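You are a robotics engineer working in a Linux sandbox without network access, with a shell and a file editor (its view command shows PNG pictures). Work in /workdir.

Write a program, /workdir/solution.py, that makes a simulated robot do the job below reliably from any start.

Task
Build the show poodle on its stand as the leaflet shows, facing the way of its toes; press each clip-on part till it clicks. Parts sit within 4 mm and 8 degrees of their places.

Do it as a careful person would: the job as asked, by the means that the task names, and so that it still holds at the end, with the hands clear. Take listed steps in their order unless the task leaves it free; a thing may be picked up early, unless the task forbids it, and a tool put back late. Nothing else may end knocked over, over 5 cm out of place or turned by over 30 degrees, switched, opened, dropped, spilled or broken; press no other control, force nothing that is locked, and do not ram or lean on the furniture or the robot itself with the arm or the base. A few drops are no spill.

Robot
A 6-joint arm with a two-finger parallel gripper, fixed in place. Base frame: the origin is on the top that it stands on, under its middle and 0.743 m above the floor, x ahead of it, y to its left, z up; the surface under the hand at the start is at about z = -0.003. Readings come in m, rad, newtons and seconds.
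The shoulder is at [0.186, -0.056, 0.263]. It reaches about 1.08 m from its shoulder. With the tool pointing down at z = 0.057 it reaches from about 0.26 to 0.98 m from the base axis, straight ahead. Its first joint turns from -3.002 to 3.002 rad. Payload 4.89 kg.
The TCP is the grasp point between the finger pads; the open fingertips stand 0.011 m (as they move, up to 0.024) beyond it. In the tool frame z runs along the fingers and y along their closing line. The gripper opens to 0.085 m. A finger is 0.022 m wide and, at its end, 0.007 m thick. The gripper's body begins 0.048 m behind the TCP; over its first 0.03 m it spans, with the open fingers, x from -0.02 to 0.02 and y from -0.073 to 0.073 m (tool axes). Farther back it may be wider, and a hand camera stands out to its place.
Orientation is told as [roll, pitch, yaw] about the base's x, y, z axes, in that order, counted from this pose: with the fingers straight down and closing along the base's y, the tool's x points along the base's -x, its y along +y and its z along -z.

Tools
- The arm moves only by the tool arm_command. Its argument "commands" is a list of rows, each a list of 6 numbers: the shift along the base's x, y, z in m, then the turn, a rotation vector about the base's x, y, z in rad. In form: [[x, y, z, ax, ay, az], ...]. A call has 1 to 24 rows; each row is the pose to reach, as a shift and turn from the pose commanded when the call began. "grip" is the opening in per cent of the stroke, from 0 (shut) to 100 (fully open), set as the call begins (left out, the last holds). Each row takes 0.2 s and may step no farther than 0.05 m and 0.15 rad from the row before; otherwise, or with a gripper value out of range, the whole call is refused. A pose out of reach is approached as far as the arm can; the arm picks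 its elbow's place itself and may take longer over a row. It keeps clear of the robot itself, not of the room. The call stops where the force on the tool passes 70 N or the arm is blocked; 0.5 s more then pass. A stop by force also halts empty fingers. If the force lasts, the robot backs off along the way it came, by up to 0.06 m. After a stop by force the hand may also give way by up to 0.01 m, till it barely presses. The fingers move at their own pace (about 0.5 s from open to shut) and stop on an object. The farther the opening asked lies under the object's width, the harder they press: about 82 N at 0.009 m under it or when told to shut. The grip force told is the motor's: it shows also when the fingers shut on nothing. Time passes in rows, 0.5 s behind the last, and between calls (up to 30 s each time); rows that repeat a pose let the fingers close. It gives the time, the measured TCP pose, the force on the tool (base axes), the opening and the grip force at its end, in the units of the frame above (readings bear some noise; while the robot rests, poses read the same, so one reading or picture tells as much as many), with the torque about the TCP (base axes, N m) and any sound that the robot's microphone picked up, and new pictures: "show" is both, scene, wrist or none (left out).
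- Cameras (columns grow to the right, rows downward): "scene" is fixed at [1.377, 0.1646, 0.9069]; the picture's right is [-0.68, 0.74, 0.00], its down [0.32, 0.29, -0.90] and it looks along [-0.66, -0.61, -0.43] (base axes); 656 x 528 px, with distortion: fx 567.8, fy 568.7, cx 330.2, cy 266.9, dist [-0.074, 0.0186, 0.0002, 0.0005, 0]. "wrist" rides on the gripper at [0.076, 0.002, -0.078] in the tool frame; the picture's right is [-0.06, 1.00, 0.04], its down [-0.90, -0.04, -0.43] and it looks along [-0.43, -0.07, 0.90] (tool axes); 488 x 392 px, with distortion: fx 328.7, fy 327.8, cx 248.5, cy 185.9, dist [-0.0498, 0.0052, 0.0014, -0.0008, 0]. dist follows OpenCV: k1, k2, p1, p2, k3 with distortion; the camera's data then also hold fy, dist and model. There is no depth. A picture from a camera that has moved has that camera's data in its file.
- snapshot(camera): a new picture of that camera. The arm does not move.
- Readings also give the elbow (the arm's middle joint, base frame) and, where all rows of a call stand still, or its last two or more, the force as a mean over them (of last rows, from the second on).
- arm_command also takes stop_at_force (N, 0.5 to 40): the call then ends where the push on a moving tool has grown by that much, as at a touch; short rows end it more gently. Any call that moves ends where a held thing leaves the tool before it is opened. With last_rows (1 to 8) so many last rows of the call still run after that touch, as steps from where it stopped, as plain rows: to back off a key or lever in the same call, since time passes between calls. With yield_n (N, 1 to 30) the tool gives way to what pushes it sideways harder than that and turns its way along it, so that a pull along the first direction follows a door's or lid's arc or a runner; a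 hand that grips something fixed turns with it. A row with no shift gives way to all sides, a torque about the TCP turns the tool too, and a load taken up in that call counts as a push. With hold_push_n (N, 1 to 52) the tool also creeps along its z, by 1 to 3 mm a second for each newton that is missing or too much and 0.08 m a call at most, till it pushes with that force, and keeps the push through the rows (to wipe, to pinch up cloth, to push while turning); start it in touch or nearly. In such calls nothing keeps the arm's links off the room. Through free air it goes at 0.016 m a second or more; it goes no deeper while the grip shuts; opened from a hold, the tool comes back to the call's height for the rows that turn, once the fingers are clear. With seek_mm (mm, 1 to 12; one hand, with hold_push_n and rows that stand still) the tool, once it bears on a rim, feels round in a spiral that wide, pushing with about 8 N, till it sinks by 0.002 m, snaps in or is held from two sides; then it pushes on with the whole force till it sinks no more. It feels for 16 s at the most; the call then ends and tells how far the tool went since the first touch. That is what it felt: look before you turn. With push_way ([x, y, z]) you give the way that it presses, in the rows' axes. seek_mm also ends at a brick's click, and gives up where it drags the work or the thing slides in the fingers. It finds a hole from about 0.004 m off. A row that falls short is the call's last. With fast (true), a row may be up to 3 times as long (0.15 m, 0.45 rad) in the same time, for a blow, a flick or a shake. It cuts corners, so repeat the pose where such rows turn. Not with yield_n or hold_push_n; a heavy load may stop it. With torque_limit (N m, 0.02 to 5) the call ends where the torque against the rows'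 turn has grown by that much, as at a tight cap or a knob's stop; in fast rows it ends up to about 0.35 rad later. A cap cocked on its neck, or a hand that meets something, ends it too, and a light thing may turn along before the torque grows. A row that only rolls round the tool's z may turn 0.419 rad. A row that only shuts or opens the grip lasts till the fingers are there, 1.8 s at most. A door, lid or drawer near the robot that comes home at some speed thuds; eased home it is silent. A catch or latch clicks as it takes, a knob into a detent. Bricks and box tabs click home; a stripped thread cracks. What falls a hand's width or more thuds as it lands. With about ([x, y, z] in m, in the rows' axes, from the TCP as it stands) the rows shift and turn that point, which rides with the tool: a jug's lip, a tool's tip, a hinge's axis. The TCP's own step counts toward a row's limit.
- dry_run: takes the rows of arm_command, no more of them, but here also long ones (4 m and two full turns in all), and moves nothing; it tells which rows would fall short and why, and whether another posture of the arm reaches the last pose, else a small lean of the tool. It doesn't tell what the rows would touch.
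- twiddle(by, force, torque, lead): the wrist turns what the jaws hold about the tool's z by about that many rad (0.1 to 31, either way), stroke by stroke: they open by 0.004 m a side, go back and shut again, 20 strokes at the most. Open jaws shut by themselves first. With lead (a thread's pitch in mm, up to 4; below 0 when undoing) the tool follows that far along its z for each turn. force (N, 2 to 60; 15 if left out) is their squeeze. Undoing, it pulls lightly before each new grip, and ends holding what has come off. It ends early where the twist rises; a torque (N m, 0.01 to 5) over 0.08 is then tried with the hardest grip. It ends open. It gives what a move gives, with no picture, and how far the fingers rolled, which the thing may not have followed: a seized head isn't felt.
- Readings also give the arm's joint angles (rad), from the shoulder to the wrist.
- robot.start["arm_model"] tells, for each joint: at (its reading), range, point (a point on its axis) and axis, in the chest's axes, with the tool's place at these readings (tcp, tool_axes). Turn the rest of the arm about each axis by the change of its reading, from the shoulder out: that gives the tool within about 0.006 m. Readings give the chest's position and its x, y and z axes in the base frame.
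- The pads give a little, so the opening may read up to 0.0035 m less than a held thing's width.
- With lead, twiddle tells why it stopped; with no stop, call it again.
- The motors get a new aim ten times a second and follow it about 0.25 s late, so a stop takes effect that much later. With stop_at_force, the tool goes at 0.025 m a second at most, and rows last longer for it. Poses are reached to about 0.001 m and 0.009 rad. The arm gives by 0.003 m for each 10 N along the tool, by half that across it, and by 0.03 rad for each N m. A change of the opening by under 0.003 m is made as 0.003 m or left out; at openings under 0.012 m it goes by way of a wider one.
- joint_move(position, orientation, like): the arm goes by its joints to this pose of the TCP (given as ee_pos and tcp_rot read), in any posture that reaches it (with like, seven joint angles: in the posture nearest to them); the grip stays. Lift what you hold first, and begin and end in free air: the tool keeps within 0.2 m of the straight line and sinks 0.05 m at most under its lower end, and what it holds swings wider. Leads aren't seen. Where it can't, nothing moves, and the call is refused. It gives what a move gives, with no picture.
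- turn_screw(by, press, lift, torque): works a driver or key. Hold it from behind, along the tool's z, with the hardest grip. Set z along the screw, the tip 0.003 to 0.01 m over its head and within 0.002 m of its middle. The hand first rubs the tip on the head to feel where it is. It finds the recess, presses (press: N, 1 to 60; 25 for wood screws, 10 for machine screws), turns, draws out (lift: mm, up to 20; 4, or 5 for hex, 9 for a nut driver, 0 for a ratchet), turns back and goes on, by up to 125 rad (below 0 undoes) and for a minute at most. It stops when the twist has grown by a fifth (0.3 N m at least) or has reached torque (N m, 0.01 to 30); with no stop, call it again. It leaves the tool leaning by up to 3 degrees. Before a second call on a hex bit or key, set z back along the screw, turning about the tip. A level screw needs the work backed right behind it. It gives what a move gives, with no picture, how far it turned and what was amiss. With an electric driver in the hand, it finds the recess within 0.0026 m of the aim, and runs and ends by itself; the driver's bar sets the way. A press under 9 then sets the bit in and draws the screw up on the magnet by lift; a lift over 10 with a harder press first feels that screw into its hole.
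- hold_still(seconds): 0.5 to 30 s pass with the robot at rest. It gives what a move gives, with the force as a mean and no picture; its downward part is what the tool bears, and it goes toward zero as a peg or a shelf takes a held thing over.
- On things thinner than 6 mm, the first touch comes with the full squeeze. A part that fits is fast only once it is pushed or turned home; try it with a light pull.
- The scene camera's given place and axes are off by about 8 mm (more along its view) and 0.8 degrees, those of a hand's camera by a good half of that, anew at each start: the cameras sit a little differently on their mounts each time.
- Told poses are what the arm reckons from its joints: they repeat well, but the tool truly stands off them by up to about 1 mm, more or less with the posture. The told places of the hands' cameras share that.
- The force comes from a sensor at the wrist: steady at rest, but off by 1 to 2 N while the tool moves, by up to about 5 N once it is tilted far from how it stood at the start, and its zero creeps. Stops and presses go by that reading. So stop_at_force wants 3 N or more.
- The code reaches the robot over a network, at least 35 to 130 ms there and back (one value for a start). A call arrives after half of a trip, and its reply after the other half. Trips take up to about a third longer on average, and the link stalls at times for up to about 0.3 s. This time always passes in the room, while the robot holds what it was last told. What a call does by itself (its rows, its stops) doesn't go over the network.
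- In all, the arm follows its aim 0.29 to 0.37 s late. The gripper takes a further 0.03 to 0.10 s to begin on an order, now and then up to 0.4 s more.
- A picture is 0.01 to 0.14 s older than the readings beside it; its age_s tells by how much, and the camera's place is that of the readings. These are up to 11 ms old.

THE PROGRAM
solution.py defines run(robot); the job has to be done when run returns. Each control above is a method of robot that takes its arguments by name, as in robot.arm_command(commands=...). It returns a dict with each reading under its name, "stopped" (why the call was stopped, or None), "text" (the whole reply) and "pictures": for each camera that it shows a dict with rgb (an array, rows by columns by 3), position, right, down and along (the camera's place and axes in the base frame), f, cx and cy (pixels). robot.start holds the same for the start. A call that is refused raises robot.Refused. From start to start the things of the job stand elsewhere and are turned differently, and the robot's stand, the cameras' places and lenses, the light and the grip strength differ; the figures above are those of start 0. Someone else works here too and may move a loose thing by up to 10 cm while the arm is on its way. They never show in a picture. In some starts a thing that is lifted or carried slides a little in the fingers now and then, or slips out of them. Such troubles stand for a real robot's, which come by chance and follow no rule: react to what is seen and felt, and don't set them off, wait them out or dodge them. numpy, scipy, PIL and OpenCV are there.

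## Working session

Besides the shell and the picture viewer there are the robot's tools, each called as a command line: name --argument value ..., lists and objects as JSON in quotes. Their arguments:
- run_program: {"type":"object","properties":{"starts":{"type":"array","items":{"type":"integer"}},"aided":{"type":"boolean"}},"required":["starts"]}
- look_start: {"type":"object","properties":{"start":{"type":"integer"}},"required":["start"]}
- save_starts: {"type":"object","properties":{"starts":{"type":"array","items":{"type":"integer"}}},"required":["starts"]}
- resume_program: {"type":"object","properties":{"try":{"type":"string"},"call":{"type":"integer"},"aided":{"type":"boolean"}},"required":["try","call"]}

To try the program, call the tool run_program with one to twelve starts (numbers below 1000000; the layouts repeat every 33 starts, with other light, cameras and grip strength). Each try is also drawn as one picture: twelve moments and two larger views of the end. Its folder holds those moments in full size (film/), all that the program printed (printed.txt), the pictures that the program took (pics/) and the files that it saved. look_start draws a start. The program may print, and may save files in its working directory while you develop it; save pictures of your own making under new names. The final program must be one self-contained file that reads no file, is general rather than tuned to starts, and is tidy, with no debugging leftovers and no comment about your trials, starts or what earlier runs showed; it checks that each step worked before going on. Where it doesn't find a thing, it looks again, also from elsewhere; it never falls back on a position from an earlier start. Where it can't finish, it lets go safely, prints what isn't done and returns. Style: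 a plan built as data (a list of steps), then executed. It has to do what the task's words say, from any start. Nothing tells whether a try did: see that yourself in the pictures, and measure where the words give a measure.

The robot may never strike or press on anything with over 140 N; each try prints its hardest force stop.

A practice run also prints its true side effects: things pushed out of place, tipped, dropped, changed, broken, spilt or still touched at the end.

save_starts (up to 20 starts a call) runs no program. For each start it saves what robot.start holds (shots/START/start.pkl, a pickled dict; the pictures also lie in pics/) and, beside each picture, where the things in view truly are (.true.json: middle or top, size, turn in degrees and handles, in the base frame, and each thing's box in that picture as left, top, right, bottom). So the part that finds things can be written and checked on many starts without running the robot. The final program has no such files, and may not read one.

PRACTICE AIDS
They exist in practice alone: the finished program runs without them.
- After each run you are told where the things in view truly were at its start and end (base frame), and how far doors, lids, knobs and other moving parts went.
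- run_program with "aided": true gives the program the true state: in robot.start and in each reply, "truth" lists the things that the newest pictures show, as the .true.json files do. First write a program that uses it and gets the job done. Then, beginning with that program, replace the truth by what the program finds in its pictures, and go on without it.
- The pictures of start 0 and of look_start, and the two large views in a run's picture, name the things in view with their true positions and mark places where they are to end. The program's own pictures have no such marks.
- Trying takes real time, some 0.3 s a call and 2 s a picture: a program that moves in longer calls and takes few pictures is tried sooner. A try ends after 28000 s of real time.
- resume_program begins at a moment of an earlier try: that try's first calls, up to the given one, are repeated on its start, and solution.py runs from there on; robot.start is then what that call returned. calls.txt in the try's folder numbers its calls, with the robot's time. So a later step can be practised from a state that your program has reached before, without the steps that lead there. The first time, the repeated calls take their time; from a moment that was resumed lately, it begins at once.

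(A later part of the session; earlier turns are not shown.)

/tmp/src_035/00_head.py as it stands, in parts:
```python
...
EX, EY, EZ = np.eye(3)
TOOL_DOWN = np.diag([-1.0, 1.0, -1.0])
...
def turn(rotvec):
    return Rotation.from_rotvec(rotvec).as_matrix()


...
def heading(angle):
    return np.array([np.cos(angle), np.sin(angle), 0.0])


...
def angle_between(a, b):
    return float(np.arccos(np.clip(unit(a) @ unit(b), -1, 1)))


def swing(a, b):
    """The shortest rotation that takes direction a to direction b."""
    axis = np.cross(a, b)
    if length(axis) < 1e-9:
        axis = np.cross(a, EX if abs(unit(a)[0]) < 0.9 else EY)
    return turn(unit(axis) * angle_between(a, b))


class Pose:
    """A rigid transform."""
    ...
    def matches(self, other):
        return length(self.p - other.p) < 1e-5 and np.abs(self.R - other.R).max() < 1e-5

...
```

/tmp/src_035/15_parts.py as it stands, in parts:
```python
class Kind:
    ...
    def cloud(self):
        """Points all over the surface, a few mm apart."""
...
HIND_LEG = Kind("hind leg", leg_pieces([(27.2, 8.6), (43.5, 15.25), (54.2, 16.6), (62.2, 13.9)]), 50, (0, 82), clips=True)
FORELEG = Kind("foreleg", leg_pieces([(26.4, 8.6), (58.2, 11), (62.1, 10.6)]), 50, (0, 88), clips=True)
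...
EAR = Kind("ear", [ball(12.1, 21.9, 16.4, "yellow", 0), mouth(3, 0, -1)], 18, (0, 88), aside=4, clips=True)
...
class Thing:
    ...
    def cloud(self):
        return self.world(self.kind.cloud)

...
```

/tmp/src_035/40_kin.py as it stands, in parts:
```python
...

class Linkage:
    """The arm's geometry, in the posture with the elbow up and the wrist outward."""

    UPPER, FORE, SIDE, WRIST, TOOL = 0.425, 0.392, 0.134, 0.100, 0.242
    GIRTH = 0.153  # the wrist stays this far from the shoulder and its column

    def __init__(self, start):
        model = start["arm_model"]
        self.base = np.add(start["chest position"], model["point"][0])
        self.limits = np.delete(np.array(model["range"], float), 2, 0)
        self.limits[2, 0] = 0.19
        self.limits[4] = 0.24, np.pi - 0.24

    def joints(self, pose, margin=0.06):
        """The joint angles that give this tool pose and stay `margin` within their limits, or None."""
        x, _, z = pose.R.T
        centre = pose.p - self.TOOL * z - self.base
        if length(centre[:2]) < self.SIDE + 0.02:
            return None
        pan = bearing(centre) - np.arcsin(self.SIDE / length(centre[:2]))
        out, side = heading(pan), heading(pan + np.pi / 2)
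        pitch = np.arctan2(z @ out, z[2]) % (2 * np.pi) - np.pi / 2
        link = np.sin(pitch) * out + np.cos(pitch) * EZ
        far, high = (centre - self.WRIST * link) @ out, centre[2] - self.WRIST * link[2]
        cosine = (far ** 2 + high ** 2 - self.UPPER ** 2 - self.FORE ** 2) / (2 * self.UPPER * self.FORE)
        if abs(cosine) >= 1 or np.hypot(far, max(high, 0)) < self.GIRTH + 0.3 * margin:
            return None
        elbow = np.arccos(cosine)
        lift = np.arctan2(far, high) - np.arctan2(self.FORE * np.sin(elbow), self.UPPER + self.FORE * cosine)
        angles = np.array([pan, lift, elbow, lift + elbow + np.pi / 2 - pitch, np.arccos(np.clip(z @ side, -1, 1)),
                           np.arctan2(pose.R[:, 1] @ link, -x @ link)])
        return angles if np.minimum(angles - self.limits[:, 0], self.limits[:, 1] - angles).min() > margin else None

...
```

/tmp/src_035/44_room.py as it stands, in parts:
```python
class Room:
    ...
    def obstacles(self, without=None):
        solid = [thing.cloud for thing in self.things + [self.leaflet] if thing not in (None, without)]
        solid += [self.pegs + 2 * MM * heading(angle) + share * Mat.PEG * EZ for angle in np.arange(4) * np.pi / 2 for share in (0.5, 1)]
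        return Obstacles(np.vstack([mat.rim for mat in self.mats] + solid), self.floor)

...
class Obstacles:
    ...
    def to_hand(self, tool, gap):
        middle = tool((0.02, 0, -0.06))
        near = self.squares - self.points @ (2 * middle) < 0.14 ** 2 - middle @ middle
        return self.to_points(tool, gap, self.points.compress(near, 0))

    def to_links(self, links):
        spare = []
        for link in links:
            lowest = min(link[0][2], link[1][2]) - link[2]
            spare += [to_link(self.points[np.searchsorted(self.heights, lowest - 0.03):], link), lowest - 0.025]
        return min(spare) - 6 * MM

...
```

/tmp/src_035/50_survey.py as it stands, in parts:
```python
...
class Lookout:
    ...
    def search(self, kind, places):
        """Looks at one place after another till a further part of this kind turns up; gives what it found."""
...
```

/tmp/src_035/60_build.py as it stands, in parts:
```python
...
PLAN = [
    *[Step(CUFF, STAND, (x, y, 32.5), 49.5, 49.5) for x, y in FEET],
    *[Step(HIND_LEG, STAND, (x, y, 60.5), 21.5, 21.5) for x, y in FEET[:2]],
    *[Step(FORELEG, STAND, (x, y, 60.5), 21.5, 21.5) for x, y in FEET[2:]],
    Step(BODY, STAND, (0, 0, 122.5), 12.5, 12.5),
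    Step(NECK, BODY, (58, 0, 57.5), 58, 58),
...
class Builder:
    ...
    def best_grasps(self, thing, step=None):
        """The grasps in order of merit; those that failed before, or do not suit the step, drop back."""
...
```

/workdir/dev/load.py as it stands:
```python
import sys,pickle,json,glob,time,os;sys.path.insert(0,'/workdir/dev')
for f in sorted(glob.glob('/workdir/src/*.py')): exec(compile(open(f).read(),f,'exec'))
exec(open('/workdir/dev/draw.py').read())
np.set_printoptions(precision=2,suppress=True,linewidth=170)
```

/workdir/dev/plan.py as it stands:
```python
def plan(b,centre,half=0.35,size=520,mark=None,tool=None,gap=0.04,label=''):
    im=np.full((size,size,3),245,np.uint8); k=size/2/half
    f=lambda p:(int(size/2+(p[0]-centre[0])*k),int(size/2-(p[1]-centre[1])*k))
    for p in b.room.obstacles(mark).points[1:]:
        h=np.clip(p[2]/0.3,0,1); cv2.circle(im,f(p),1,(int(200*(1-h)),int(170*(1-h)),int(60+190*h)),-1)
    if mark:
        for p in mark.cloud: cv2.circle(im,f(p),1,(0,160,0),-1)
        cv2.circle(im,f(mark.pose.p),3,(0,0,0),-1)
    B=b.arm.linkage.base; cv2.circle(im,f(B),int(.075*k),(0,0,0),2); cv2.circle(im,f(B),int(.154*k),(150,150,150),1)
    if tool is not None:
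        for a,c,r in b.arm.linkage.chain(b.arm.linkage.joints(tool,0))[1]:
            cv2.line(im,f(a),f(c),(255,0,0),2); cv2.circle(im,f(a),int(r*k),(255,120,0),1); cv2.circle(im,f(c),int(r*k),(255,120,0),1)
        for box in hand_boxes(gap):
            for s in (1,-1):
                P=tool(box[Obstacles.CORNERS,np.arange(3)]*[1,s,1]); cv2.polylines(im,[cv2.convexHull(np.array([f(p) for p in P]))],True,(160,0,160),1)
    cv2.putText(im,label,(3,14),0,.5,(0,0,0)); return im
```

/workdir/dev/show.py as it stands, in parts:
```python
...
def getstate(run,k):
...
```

```bash
cd /workdir && awk '/^STEP 4/{f=1} f' runs/035_start1004/trace.txt | grep -v "pic look" | grep -n "" | awk -F: '$1<400' | grep -v "^[0-9]*:  #" | cut -c1-150 | head -60;  awk '/^STEP 5/{f=1} f' runs/035_start1004/trace.txt | grep -v "pic look" | cut -c1-190 | head -60
```

```text
1:STEP 4 hind leg call 226 t 360 cpu 83
6: measure hind leg [ 260.9 -841.1    8.5] moved [ 0.9  0.8 -0.4] tilt 83  like 0.94 views 2
7: GRASPS 0
8: GRASPS 0
9: GRASPS 6
10: GRASPS 0
11: GRASPS 0
12: GRASPS 0
16: grasp w18.0 o82.2 m-20.8 tilt53 slant129 2
19:  gap 16.7/23 True
23: load d [3.6 0.9 6.6] base d [2.9 0.7 7.3] rot [-0.2  1.4  0.2] slant 135.5 agree 0.99 
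25: TROUBLE it slid in the fingers
26: set_down
31: load d [-0.  -0.5 -0.2] base d [-0.1 -0.6 -0.1] rot [-0.1  0.1  0.2] slant 135.4 agree 0.99 
34: let_go
41: measure hind leg [ 572.7 -371.3   17.8] moved [-0.7  3.2  2.2] tilt 82  like 0.95 views 2
46: grasp w35.0 o51.1 m-1.6 tilt12 slant70 1
49:  gap 34.3/19 True
53: load d [-0.4  0.5  1.4] base d [-0.6  1.1  0.8] rot [-0.2 -0.9 -0.8] slant 70.5 agree 0.88 
54: fit
55: set_down
58: load d [-0.   0.   0.2] base d [-0.   0.   0.2] rot [ 0.  0. -0.] slant 70.4 agree 0.94 
59: home [ 582.1 -374.    60.6]
62: let_go
69: measure hind leg [ 567.8 -379.3   41.9] moved [-0.5 -0.1  0.8] tilt 1  like 0.96 views 2
73: grasp w35.0 o51.0 m7.9 tilt1 slant0 0
79:  gap 34.1/21 True
83: load d [-0.4  0.2  0.3] base d [-0.1 -0.6  0.2] rot [ 1.3  0.5 -0. ] slant 1.7 agree 0.87 
84: fit
87: load d [-0.2 -0.2  0.2] base d [-0.  -0.3  0.2] rot [ 0.2  0.2 -0. ] slant 2.0 agree 0.87 
88: model d [-1.  -0.9 -0. ] yaw -0.08 agree 0.98 True 
89: home [ 403.6 -492.   124.5]
94: load d [-0.1 -0.1  0.1] base d [-0.1 -0.1  0.1] rot [-0.   0.1 -0. ] slant 2.0 agree 0.81 
95: model d [-0.1  0.2 -0. ] yaw -0.01 agree 0.98 True 
96: home [ 403.7 -491.9  124.6]
100: thread
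112: let_go
118: model d [ 0.7 -0.6  0. ] yaw -0.30 agree 0.85 True 
119: seated hind leg d [0.4 0.4 2.3] rot [-0.1  0.2 -1.5]  
120: press_on
142: model d [-0.1  0.3  0. ] yaw 0.10 agree 0.88 True 
143: seated hind leg d [0.5 0.3 0.6] rot [-0.1  0.1  1.8]  
144:STEP 5 hind leg call 354 t 572 cpu 109
148: measure hind leg [ 250.3 -904.5    8.9] moved [0.8 0.4 0. ] tilt 82  like 0.98 views 2
149: GRASPS 0
150: GRASPS 0
151: GRASPS 0
152: GRASPS 0
153: GRASPS 0
154: GRASPS 4
155: GRASPS 0
159: grasp w18.1 o16.0 m-53.2 tilt30 slant81 2
162:  gap 6.4/0 False
165: TROUBLE the fingers did not get hold of it
169: measure hind leg [ 250.2 -904.5    8.8] moved [-0.2 -0.1 -0.1] tilt 81  like 0.99 views 2
170: GRASPS 0
171: GRASPS 0
172: GRASPS 0
173: GRASPS 0
174: GRASPS 0
STEP 5 hind leg call 354 t 572 cpu 109
  #356 t578 21 [-107.1 -387.6    1. ]  -> [ 274.2 -869.6  178.1] F [0.4, 1.4, -0.1] gap 85.1/0 
  #357 t579 4 [ -8.6  -8.5 -46.9]  -> [ 265.3 -877.8  131.6] F [0.0, 1.3, 1.0] gap 85.1/0 
  #360 t584 18 [-47.  -22.8   0.5]  -> [ 218.8 -901.   132.7] F [-0.5, 0.3, 0.2] gap 85.1/0 
 measure hind leg [ 250.3 -904.5    8.9] moved [0.8 0.4 0. ] tilt 82  like 0.98 views 2
 GRASPS 0
 GRASPS 0
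 GRASPS 0
 GRASPS 0
 GRASPS 0
 GRASPS 4
 GRASPS 0
  #363 t598 3 [0. 0. 0.] {'grip': 18.8} -> [ 218.9 -900.8  132.2] F [0.0, 1.0, -0.9] gap 16.5/0 
  #364 t601 10 [-18.5   6.4 -85.7]  -> [ 200.1 -893.9   46.6] F [-0.7, -0.6, -0.3] gap 16.5/0 
  #365 pic pick
 grasp w18.1 o16.0 m-53.2 tilt30 slant81 2
  #366 t603 7 [ 12.1   0.9 -20.7] {'stop_at_force': 6} -> [ 212.  -893.7   25.8] F [-0.6, -0.5, -0.4] gap 16.5/0 
  #367 t605 3 [0. 0. 0.] {'grip': 8.4} -> [ 211.9 -893.7   25.8] F [-0.4, -0.6, -0.4] gap 6.4/0 
  gap 6.4/0 False
  #368 t606 3 [0. 0. 0.] {'grip': 18.8} -> [ 211.9 -893.7   25.7] F [-0.4, -0.3, -0.3] gap 15.6/0 
  #369 t608 4 [-11.5  -0.7  20.8]  -> [ 201.1 -894.1   47.1] F [-0.6, -0.5, 0.1] gap 15.6/0 
 TROUBLE the fingers did not get hold of it
  #371 t611 10 [18.1 -6.  84.9]  -> [ 218.7 -900.4  131.4] F [-0.4, 0.9, -0.3] gap 15.6/0 
  #372 t612 3 [0. 0. 0.] {'grip': 100.0} -> [ 218.7 -900.4  131.4] F [-0.6, 0.6, -0.1] gap 84.7/0 
  #375 t617 20 [ 68.5  44.1 -10.8]  -> [ 287.3 -856.2  120.4] F [0.6, 2.7, 0.3] gap 84.7/0 
 measure hind leg [ 250.2 -904.5    8.8] moved [-0.2 -0.1 -0.1] tilt 81  like 0.99 views 2
 GRASPS 0
 GRASPS 0
 GRASPS 0
 GRASPS 0
 GRASPS 0
 GRASPS 2
 GRASPS 0
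  #378 t631 3 [0. 0. 0.] {'grip': 18.8} -> [ 287.3 -856.3  120.6] F [0.8, 2.7, 0.6] gap 16.1/0 
  #379 t636 21 [-87.  -38.2 -35.2]  -> [ 200.6 -894.2   86. ] F [0.2, -0.1, 0.4] gap 16.1/0 
  #380 t637 3 [  0.   0. -39.]  -> [ 200.8 -894.2   46.5] F [-0.8, -0.2, 0.3] gap 16.1/0 
  #381 pic pick
 grasp w18.1 o16.0 m-61.1 tilt30 slant81 2
  #382 t639 7 [ 10.9   0.9 -20.7] {'stop_at_force': 6} -> [ 211.3 -893.6   25.7] F [-0.7, -0.4, -0.4] gap 16.1/0 
  #383 t641 3 [0. 0. 0.] {'grip': 8.3} -> [ 211.3 -893.6   25.7] F [-0.7, -0.6, -0.3] gap 7.7/0 
  gap 7.7/0 False
  #384 t643 3 [0. 0. 0.] {'grip': 18.8} -> [ 211.3 -893.6   25.7] F [-0.9, -0.3, -0.3] gap 15.6/0 
  #385 t644 4 [-11.   -0.9  20.7]  -> [ 200.2 -894.1   46.8] F [-0.2, -0.2, -0.6] gap 15.6/0 
 TROUBLE the fingers did not get hold of it
  #387 t647 11 [52.  -2.8 88.6]  -> [ 252.2 -896.4  135. ] F [-1.4, 1.0, 0.1] gap 15.6/0 
  #388 t650 3 [0. 0. 0.] {'grip': 100.0} -> [ 252.1 -896.9  135.1] F [-0.5, 1.0, 0.2] gap 84.7/0 
  #391 t655 21 [-28.   -3.2  -0.3]  -> [ 224.6 -900.4  134.7] F [-0.3, 0.2, -0.9] gap 84.7/0 
  #392 t657 6 [-5.3 -0.2 -3.1]  -> [ 219.  -900.5  132.1] F [-0.5, -0.3, 0.4] gap 84.7/0 
 measure hind leg [ 250.  -904.4    9. ] moved [0.  0.2 0.5] tilt 82  like 0.98 views 2
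 GRASPS 0
 GRASPS 0
 GRASPS 0
 GRASPS 0
 GRASPS 0
 GRASPS 0
 GRASPS 0
 shove
  #395 t682 3 [0. 0. 0.] {'grip': 0.0} -> [ 219.  -900.5  132. ] F [-0.2, -0.2, 0.4] gap 0.0/17 
  #396 t686 19 [ 75.1  38.5 -58.5]  -> [ 294.2 -861.4   72.8] F [-0.5, 1.0, 0.5] gap 0.0/17 
  #397 t689 10 [-10.5  -0.6 -32.7] {'stop_at_force': 4} -> [ 283.9 -862.4   40.3] F [0.1, 1.8, 0.6] gap 0.0/17 
```

```bash
cd /workdir && cat > /tmp/a5.py <<'E'
__name__='x'; exec(open('/workdir/dev/show.py').read()); exec(open('/workdir/dev/plan.py').read())
b=getstate('035_start1004',5); t=[t for t in b.room.loose if t.kind is HIND_LEG][0]
g=next(b.best_grasps(t,PLAN[5]))
cv2.imwrite('/tmp/a.png',np.hstack([plan(b,(0.3,-0.45),0.6,700,t,g.tool,g.opening),plan(b,t.centre,0.16,700,t,g.tool,g.opening)]))
E
python3 /tmp/a5.py
```

```text
(no output)
```

View /tmp/a.png

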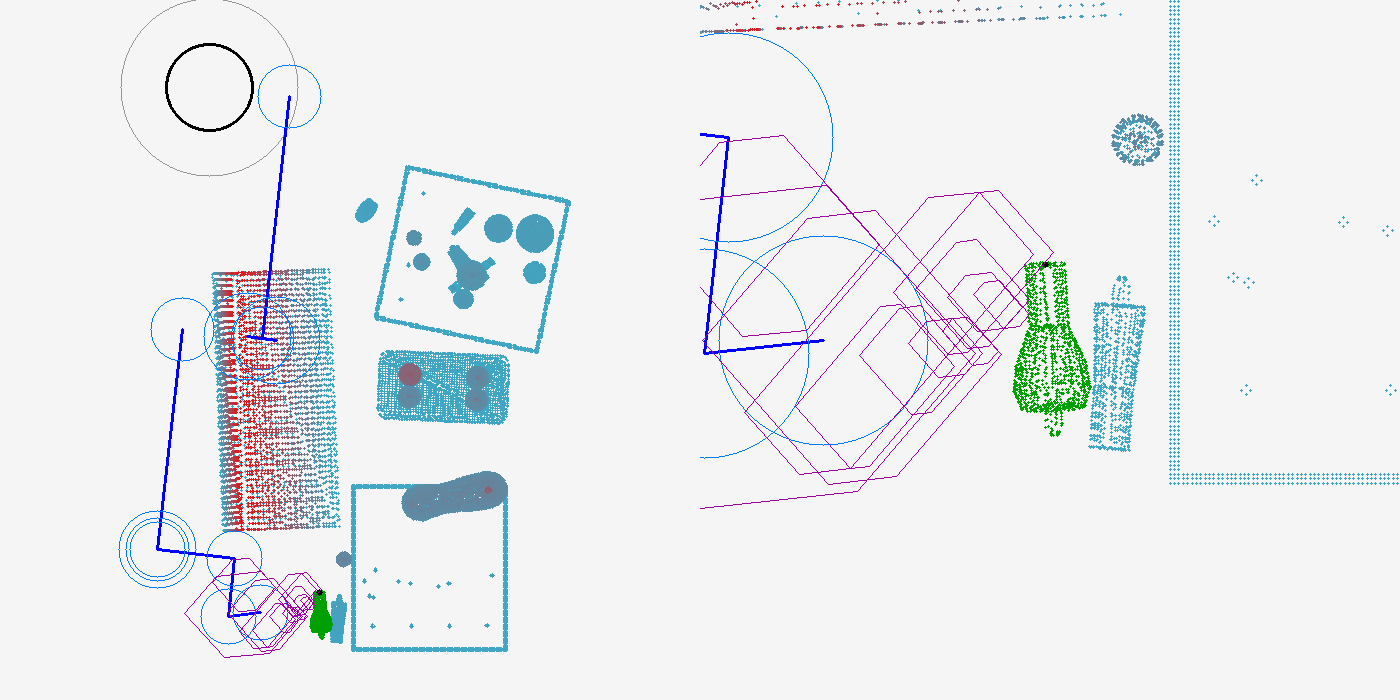

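```bash
cd /workdir && cat > /tmp/a6.py <<'E'
__name__='x'; exec(open('/workdir/dev/show.py').read()); exec(open('/workdir/dev/plan.py').read())
b=getstate('035_start1004',4); print(b.arm.robot.start['arm_model']); print('leaflet top',b.room.leaflet.cloud[:,2].max())
M=np.diag([1,-1,1.]); 
def mirror(b):
    L=b.arm.linkage; J,C=Linkage.joints,Linkage.chain; L.limits[0]=-9,9
    m=lambda p:(p-L.base)@M+L.base
    mp=lambda P:Pose(m(P.p),M@P.R@M)
    L.joints=lambda pose,margin=.06:J(L,mp(pose),margin)
    def chain(a):
        P,links=C(L,a); return mp(P),[(m(x),m(y),r) for x,y,r in links]
    L.chain=chain
ims=[]
for run,k,kinds in (('035_start1004',4,(HIND_LEG,FORELEG)),('031_start20',13,(EAR,))):
  for mir in (0,1):
    b=getstate(run,k)
    if mir: mirror(b)
    for t in b.room.loose:
        if t.kind in kinds:
            g=next(b.best_grasps(t),None); print(run,mir,t.kind.name,t.centre,g and (round(g.merit,1),g.stages,round(np.degrees(angle_between(g.tool.R[:,2],-EZ))),round(g.width*1e3)))
            if mir and (t.kind is HIND_LEG or t.kind is EAR): ims.append(plan(b,(t.centre+b.arm.linkage.base)/2,0.55,450,t,g and g.tool))
cv2.imwrite('/tmp/a.png',np.hstack(ims))
E
python3 /tmp/a6.py
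```

```text
{'at': [-1.48458, -0.10507, 0.0, 2.14326, 2.03924, 1.57341, -1.48423], 'range': [[-2.96706, 2.96706], [-1.65806, 1.95477], [0.0, 0.0], [0.03491, 2.86234], [-1.15192, 4.76475], [-2.96706, 2.96706], [-3.05433, 3.05433]], 'point': [[0.06, 0.0, 0.0], [0.1975, 0.0119, 0.0], [0.1975, 0.0119, 0.0], [0.0631, 0.045, 0.4227], [0.0933, -0.3037, 0.2461], [0.2198, -0.2927, 0.2461], [0.2282, -0.3925, 0.1462]], 'axis': [[0.0, 0.0, 1.0], [0.9963, 0.0862, 0.0], [0.0, 0.0, 0.0], [0.9963, 0.0862, 0.0], [-0.9963, -0.0862, 0.0], [-0.0862, 0.9963, -0.001], [-0.0026, -0.0012, -1.0]], 'slides': [False, False, False, False, False, False, False], 'tcp': [0.2278, -0.3926, 0.0041], 'tool_axes': [[-1.0, 0.0003, 0.0026], [0.0003, 1.0, -0.0012], [-0.0026, -0.0012, -1.0]]}
leaflet top 0.26212587833725326
035_start1004 0 foreleg [ 0.28 -0.91  0.01] (np.float64(-25.8), 1, 26, 23)
035_start1004 0 hind leg [ 0.25 -0.9   0.01] (np.float64(-52.6), 2, 30, 18)
035_start1004 0 hind leg [ 0.26 -0.84  0.01] (np.float64(-21.1), 2, 53, 18)
035_start1004 0 foreleg [ 0.29 -0.81  0.03] (np.float64(6.8), 0, 11, 23)
035_start1004 1 foreleg [ 0.28 -0.91  0.01] (np.float64(-20.9), 1, 23, 23)
035_start1004 1 hind leg [ 0.25 -0.9   0.01] (np.float64(-21.4), 2, 11, 18)
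035_start1004 1 hind leg [ 0.26 -0.84  0.01] (np.float64(-9.6), 2, 12, 35)
035_start1004 1 foreleg [ 0.29 -0.81  0.03] (np.float64(7.9), 0, 1, 23)
031_start20 0 ear [ 0.06 -0.27  0.01] None
031_start20 0 ear [ 0.41 -0.2   0.02] (np.float64(3.8), 0, 61, 25)
031_start20 1 ear [ 0.06 -0.27  0.01] (np.float64(-22.6), 2, 61, 37)
031_start20 1 ear [ 0.41 -0.2   0.02] (np.float64(3.7), 0, 61, 25)
```

View /tmp/a.png

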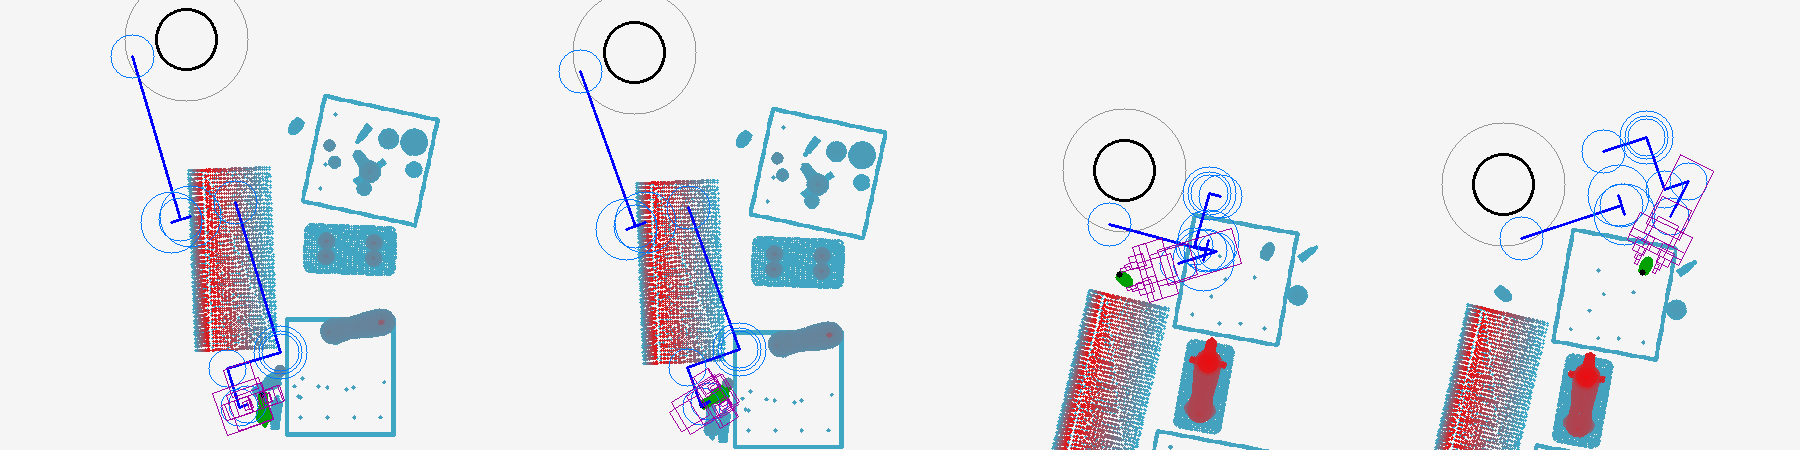

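```bash
cd /workdir && cat > /tmp/a7.py <<'E'
__name__='x'; exec(open('/workdir/dev/show.py').read()); exec(open('/workdir/dev/plan.py').read())
src=open('/workdir/src/40_kin.py').read().replace("class Linkage","class Flipped").replace("% (2 * np.pi) - np.pi / 2","% (2 * np.pi) + np.pi / 2").replace("np.arccos(np.clip(z @ side, -1, 1))","-np.arccos(np.clip(z @ side, -1, 1))").replace("0.24, np.pi - 0.24","0.24-np.pi,-0.24")
exec(src)
ims=[]
for run,k,kinds in (('035_start1004',4,(HIND_LEG,FORELEG)),('031_start20',13,(EAR,))):
    b=getstate(run,k); b.arm.linkage=Flipped(b.arm.robot.start)
    for t in b.room.loose:
        if t.kind in kinds:
            g=next(b.best_grasps(t),None); print(run,t.kind.name,t.centre,g and (round(g.merit,1),g.stages,round(np.degrees(angle_between(g.tool.R[:,2],-EZ))),round(g.width*1e3),b.arm.linkage.joints(g.tool),b.arm.linkage.chain(b.arm.linkage.joints(g.tool))[0].matches(g.tool)))
            if (t.kind is HIND_LEG or t.kind is EAR): ims.append(plan(b,(t.centre+b.arm.linkage.base)/2,0.55,450,t,g and g.tool))
cv2.imwrite('/tmp/a.png',np.hstack(ims))
b=getstate('035_start1004',5); t=[t for t in b.room.loose if t.kind is HIND_LEG][0]; ob=b.room.obstacles(t)
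for L in (b.arm.linkage,Flipped(b.arm.robot.start)):
  print('rows: tilt; cols: bearing of the wrist from the part'); print('   ',*['%4d'%a for a in range(-30,211,15)])
  for tilt in range(0,70,10):
    row=[]
    for az in range(-30,211,15):
        z=-(np.sin(np.radians(tilt))*heading(np.radians(az))+np.cos(np.radians(tilt))*EZ); R=swing(-EZ,z)@TOOL_DOWN
        j=L.joints(Pose(t.centre-.015*z,R)); j=j if j is not None else L.joints(Pose(t.centre-.015*z,R@turn(EZ*2)))
        row.append('   .' if j is None else '%4d'%(1e3*ob.to_links(L.chain(j)[1])))
    print('%3d'%tilt,*row)
E
python3 /tmp/a7.py; awk '/^STEP 5/{f=1} f' runs/035_start1004/trace.txt | grep -A6 "^ shove" | cut -c1-170 | head -40; grep -B8 -A2 leant runs/035_start1004/trace.txt | cut -c1-220
```

```text
035_start1004 foreleg [ 0.28 -0.91  0.01] None
035_start1004 hind leg [ 0.25 -0.9   0.01] None
035_start1004 hind leg [ 0.26 -0.84  0.01] None
035_start1004 foreleg [ 0.29 -0.81  0.03] (np.float64(2.8), 0, 26, 23, array([-1.48,  1.36,  0.28, -1.06, -1.49, -0.17]), np.True_)
031_start20 ear [ 0.06 -0.27  0.01] (np.float64(-13.5), 2, 23, 30, array([-2.4 ,  0.3 ,  2.66,  0.14, -1.33,  1.98]), np.True_)
031_start20 ear [ 0.41 -0.2   0.02] (np.float64(0.1), 0, 61, 24, array([-0.27,  1.05,  1.67, -0.75, -2.6 ,  1.95]), np.True_)
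rows: tilt; cols: bearing of the wrist from the part
     -30  -15    0   15   30   45   60   75   90  105  120  135  150  165  180  195  210
  0    .    .    .    .    .    .    .    .    .    .    .    .    .    .    .    .    .
 10    .    .    .    .  -49  -55  -59  -59  -61  -56  -46  -37  -27  -17  -14    .    .
 20    .    .    .    .  -32  -55  -69  -59  -69  -54  -51  -52  -50  -31   -9    .    .
 30    .    .    .    .  -24  -48  -70  -59  -66  -51  -51  -53  -53  -41   -8    .    .
 40    .    .    .    .  -16  -44  -69  -59  -60  -49  -53  -49  -50  -46  -17    .    .
 50    .    .    .    .  -12  -46  -62  -58  -59  -52  -50  -52  -47  -26  -35    .    .
 60    .    .    .    .  -29  -54  -60  -60  -60  -52  -50  -52  -33   -9  -65    .    .
rows: tilt; cols: bearing of the wrist from the part
     -30  -15    0   15   30   45   60   75   90  105  120  135  150  165  180  195  210
  0    .    .    .    .    .    .    .    .    .    .    .    .    .    .    .    .    .
 10    .    .    .    .    .    .    .    .    .    .    .    .    .    .    .    .    .
 20    .    .    .    .    .    .    .    .    .    .    .    .    .    .    .    .    .
 30    .    .    .    .    .    .    .    .    .    .    .    .    .    .    .    .    .
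 40    .    .    .    .    .    .    .    .    .    .    .    .    .    .    .    .    .
 50    .    .    .    .    .    .    .  -28  -58  -44  -50    .    .    .    .    .    .
 60    .    .    .    .    .    .    .  -44  -63  -51  -52  -49    .    .    .    .    .
 shove
  #395 t682 3 [0. 0. 0.] {'grip': 0.0} -> [ 219.  -900.5  132. ] F [-0.2, -0.2, 0.4] gap 0.0/17 
  #396 t686 19 [ 75.1  38.5 -58.5]  -> [ 294.2 -861.4   72.8] F [-0.5, 1.0, 0.5] gap 0.0/17 
  #397 t689 10 [-10.5  -0.6 -32.7] {'stop_at_force': 4} -> [ 283.9 -862.4   40.3] F [0.1, 1.8, 0.6] gap 0.0/17 
  #398 t691 6 [-11.1 -12.6  -0.2] {'stop_at_force': 3} -> [ 272.4 -875.1   39.8] F [0.1, 2.1, 0.3] gap 0.0/17 
  #399 t693 5 [11.8  0.  38.2]  -> [ 284.7 -874.4   78.9] F [0.3, 1.3, -0.4] gap 0.0/17 
 TROUBLE there is no way to take it
--
 shove
  #419 t747 3 [0. 0. 0.] {'grip': 0.0} -> [ 287.4 -856.6  120.2] F [-0.1, 2.5, 0.6] gap 0.0/19 
  #420 t750 13 [  6.7  -5.5 -46.3]  -> [ 294.  -862.3   73.5] F [-0.7, 1.4, 0.4] gap 0.0/19 
  #421 t753 10 [-10.2   0.2 -33. ] {'stop_at_force': 4} -> [ 283.7 -861.5   41.2] F [-1.1, 2.0, 0.4] gap 0.0/18 
  #422 t755 6 [-10.8 -13.6  -0.7] {'stop_at_force': 3} -> [ 273.2 -875.1   40.1] F [-0.2, 1.7, 0.0] gap 0.0/18 
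  #423 t756 5 [11.8  0.  38.2]  -> [ 284.5 -874.9   78.8] F [-0.5, 0.7, -0.3] gap 0.0/19 
 TROUBLE there is no way to take it
--
 shove
  #461 t851 3 [0. 0. 0.] {'grip': 0.0} -> [ 219.2 -899.8  132.3] F [0.4, 0.9, -0.1] gap 0.0/17 
  #462 t856 19 [ 75.2  38.  -58.7]  -> [ 294.7 -862.    73.4] F [-0.3, 1.5, 0.1] gap 0.0/17 
  #463 t858 10 [-10.6   0.2 -33.2] {'stop_at_force': 4} -> [ 283.4 -861.9   39.8] F [0.0, 0.7, -0.1] gap 0.0/18 
  #464 t860 6 [-10.3 -12.9   0.4] {'stop_at_force': 3} -> [ 273.7 -874.6   39.8] F [0.5, 1.4, -0.3] gap 0.0/17 
  #465 t862 5 [11.8  0.  38.2]  -> [ 285.1 -875.2   78.8] F [0.1, 1.2, -0.1] gap 0.0/17 
 TROUBLE there is no way to take it
--
 shove
  #485 t917 3 [0. 0. 0.] {'grip': 0.0} -> [ 287.  -856.2  119.8] F [0.3, 2.0, 0.1] gap 0.0/17 
  #486 t920 13 [  7.3  -5.8 -46.2]  -> [ 294.1 -861.7   73.5] F [0.3, 1.0, 0.4] gap 0.0/16 
  #487 t923 10 [-10.2  -0.3 -33.4] {'stop_at_force': 4} -> [ 284.1 -862.5   40.5] F [0.3, 1.0, 0.1] gap 0.0/17 
  #488 t925 6 [-11.1 -12.5  -0.4] {'stop_at_force': 3} -> [ 272.5 -874.9   40.3] F [0.3, 1.7, 0.1] gap 0.0/17 
  #489 t927 5 [11.8  0.  38.2]  -> [ 284.6 -874.8   77.7] F [-0.1, 1.6, -0.1] gap 0.0/16 
 TROUBLE there is no way to take it
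--
 shove
 TROUBLE there is no way to take it
  #509 t983 6 [-20.9 -20.9  12.3]  -> [ 265.8 -877.6  132. ] F [0.2, 1.5, -0.6] gap 85.1/0 
  #510 pic look
  #512 t988 18 [-46.9 -22.8   0.2]  -> [ 219.1 -900.3  132.2] F [-0.3, 0.5, 0.5] gap 85.1/0 
  #513 pic look
 measure hind leg [ 250.3 -904.4    9.2] moved [0.1 0.3 0.2] tilt 81  like 0.97 views 2
--
  #593 t1203 3 [0. 0. 0.] {'grip': 18.8} -> [ 286.8 -856.2  121.1] F [-0.1, 2.6, 0.3] gap 15.6/0 
  #594 t1208 21 [-86.4 -38.3 -35.2]  -> [ 200.8 -894.8   86.3] F [-0.6, -0.5, 0.6] gap 15.6/0 
  #595 t1209 3 [ -0.    0.  -39.4]  -> [ 201.  -894.9   46.5] F [-0.4, -0.8, 0.3] gap 15.6/0 
  #596 pic pick
 grasp w18.0 o16.0 m-61.1 tilt30 slant81 2
  #597 t1212 7 [ 10.6   1.6 -20.9] {'stop_at_force': 6} -> [ 211.7 -893.    25.6] F [-0.4, -0.2, -0.2] gap 15.6/0 
  #598 t1213 2 [-0.1 -0.3 -0. ]  -> [ 211.6 -893.1   25.7] F [-0.3, -0.2, 0.4] gap 15.6/0 
  #599 t1214 2 [ 0.  -0.2 -0.1]  -> [ 211.5 -893.3   26. ] F [-0.2, -0.3, -0.1] gap 15.6/0 
  #600 t1215 2 [ 0.1  0.  -0.4]  -> [ 211.1 -893.4   24.7] F [-0.7, -0.4, 0.2] gap 15.6/0 {'the upper arm leant on something, up to 4 N': ''}
  #601 t1216 3 [0. 0. 0.] {'grip': 8.3} -> [ 211.1 -893.4   24.8] F [-0.7, -0.7, 0.2] gap 7.7/0 
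  gap 7.7/0 False
```

```bash
cd /workdir && cat > /tmp/a8.py <<'E'
__name__='x'; exec(open('/workdir/dev/show.py').read()); exec(open('/workdir/dev/plan.py').read())
b=getstate('031_start20',13); t=[t for t in b.room.loose if t.kind is EAR][0]; ob=b.room.obstacles(t); L=b.arm.linkage
print(t.centre*1e3,t.axis)
print('   ',*['%7d'%a for a in range(-45,46,15)])
for tilt in range(0,80,10):
    row=[]
    for az in range(-45,46,15):
        z=-(np.sin(np.radians(tilt))*heading(np.radians(az))+np.cos(np.radians(tilt))*EZ); R=swing(-EZ,z)@turn(np.radians(az)*EZ)@TOOL_DOWN
        o=[(ob.to_hand(T,.035),ob.to_links(L.chain(j)[1])) for T in (Pose(t.centre-.015*z,R),Pose(t.centre-.015*z,R@turn(EZ*np.pi))) if (j:=L.joints(T)) is not None]
        row.append('      .' if not o else '%3d/%3d'%tuple(1e3*np.array(max(o))))
    print('%3d'%tilt,*row)
cv2.imwrite('/tmp/a.png',plan(b,t.centre,0.3,600,t))
E
python3 /tmp/a8.py
```

```text
[  60.63 -268.49    9.73] [ 0.75 -0.64  0.15]
        -45     -30     -15       0      15      30      45
  0       .       .       .       .       .       .       .
 10       .       .       .       .       .       .       .
 20 -31/-34 -22/-21 -22/ -8       .       .       .       .
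 30 -36/-33 -23/-18 -20/ -2       .       .       .       .
 40 -34/-47 -23/-17 -22/  3 -18/ 21       .       .       .
 50 -29/-40 -23/-25 -21/  5 -16/ 25       .       .       .
 60 -31/-30 -22/-15 -22/  0 -15/  4  -4/  4       .       .
 70 -32/-29 -24/-18 -23/-18 -14/-18 -13/-18       .       .
```

View /tmp/a.png

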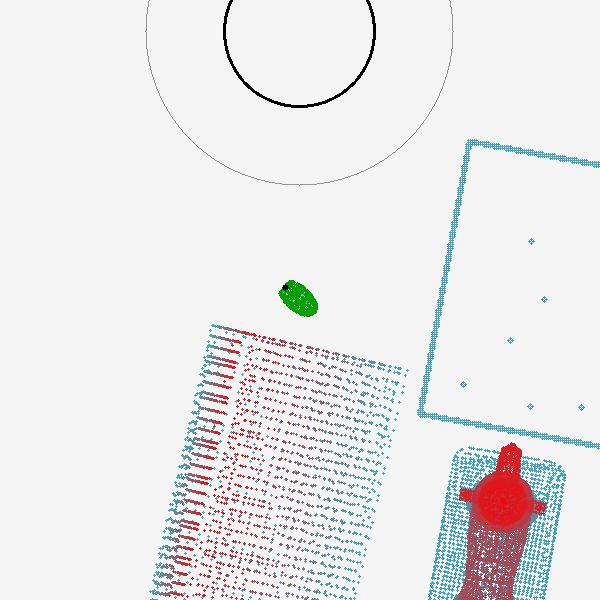

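```bash
cd /workdir && python3 - <<'E'
import glob,re,collections
C=collections.Counter()
for f in glob.glob('/workdir/runs/0[23][1-9]_start*/trace.txt'):
    if f<'/workdir/runs/027': continue
    g=None
    for l in open(f):
        if l.startswith(' grasp'):
            m=re.search(r'slant(\d+) (\d)',l); g=(int(m[1]),int(m[2]))
        elif l.startswith(' measure') and g:
            m=re.search(r'measure (\D+) \[.*tilt (\d+)',l)
            if g[1]==1 and g[0]>64: C[m[1],g[0]//3*3,int(m[2])<10]+=1
            g=None
        elif l.startswith(('STEP',' TROUBLE')): g=None
for k in sorted(C): print(k,C[k])
E
cat dev/hard.py; cat dev/cramped.py; cat dev/ed.py
```

```text
('ear', 63, True) 4
('ear', 66, True) 2
('foreleg', 66, True) 8
('foreleg', 75, False) 1
('foreleg', 75, True) 22
('foreleg', 78, True) 3
('foreleg', 87, False) 2
('hind leg', 66, True) 3
('hind leg', 69, False) 1
('hind leg', 69, True) 9
('hind leg', 72, True) 1
('hind leg', 78, False) 3
('hind leg', 78, True) 1
('hind leg', 81, False) 19
('hind leg', 81, True) 2
('hind leg', 84, False) 1
('tail', 63, True) 1
('tail', 66, False) 6
('tail', 66, True) 27
('tail', 72, False) 1
exec(open('/workdir/dev/allgrasp.py').read())
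HARD=[(6,6),(10,4),(14,4),(14,5),(14,7),(25,4),(25,5),(15,4),(17,5),(3,7),(23,6),(30,7),(2,14),(20,13),(11,14),(32,14),(22,14),(21,2),(29,3),(32,6),(32,7)]
if sys.argv[0].endswith('hard.py'):
  for s,k in HARD[int(sys.argv[1])::2]:
    b,t=upto(s,k); g=next(b.best_grasps(t,PLAN[k]),None)
    print(s,k,t.kind.name,(t.centre*1e3).round(),'leaf',(b.room.leaflet.local(t.centre)[:2]*1e3).round(),'tilt %.0f'%np.degrees(angle_between(t.axis,EZ)),fmt(g) if g else None,flush=True)
# usage: cramped.py RUN STEP [RUN STEP..]: best grasps for each measure of that step
__name__='x'; exec(open('/workdir/dev/show.py').read())
for run,k in zip(sys.argv[1::2],sys.argv[2::2]):
    k=int(k); b=getstate(run,k); pics,fits=pickle.load(open(f'/workdir/runs/{run}/log.pkl','rb'))
    n0=pickle.load(open(f'/workdir/runs/{run}/state{k}.pkl','rb'))['n']; p1=f'/workdir/runs/{run}/state{k+1}.pkl'; n1=pickle.load(open(p1,'rb'))['n'] if os.path.exists(p1) else 1e9
    for f in [f for f in fits if f[1]=='measure' and n0<f[0]<n1]:
        t=undump(f[2]); b.room.loose=[undump(d) for d in f[3]][len(b.room.built):]+[t]; b.arm.reading=[p for p in pics if p['n']<=f[0]][-1]['reading']
        t0=time.time(); G=list(itertools.islice(b.best_grasps(t,PLAN[k]),3))
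        print(run,f[0],t.kind.name,(t.centre*1e3).round(),'%.1fs'%(time.time()-t0),[ 'm%.1f w%.0f o%.0f s%d yaw%.2f tilt%.0f'%(g.merit,g.width*1e3,g.opening*1e3,g.stages,rotvec_of(g.swivel.R)[2],np.degrees(angle_between(g.tool.R[:,2],-EZ))) for g in G])
def sub(path, old, new):
    path='/workdir/'+path
    s=open(path).read(); assert s.count(old)==1,(path,old,s.count(old)); open(path,'w').write(s.replace(old,new))
def between(path, first, last, new):
    "replace from `first` up to (not including) `last`"
    path='/workdir/'+path
    s=open(path).read(); assert s.count(first)==1,(path,first,s.count(first)); a=s.index(first); b=s.index(last,a+1) if last else len(s); open(path,'w').write(s[:a]+new+s[b:])
```

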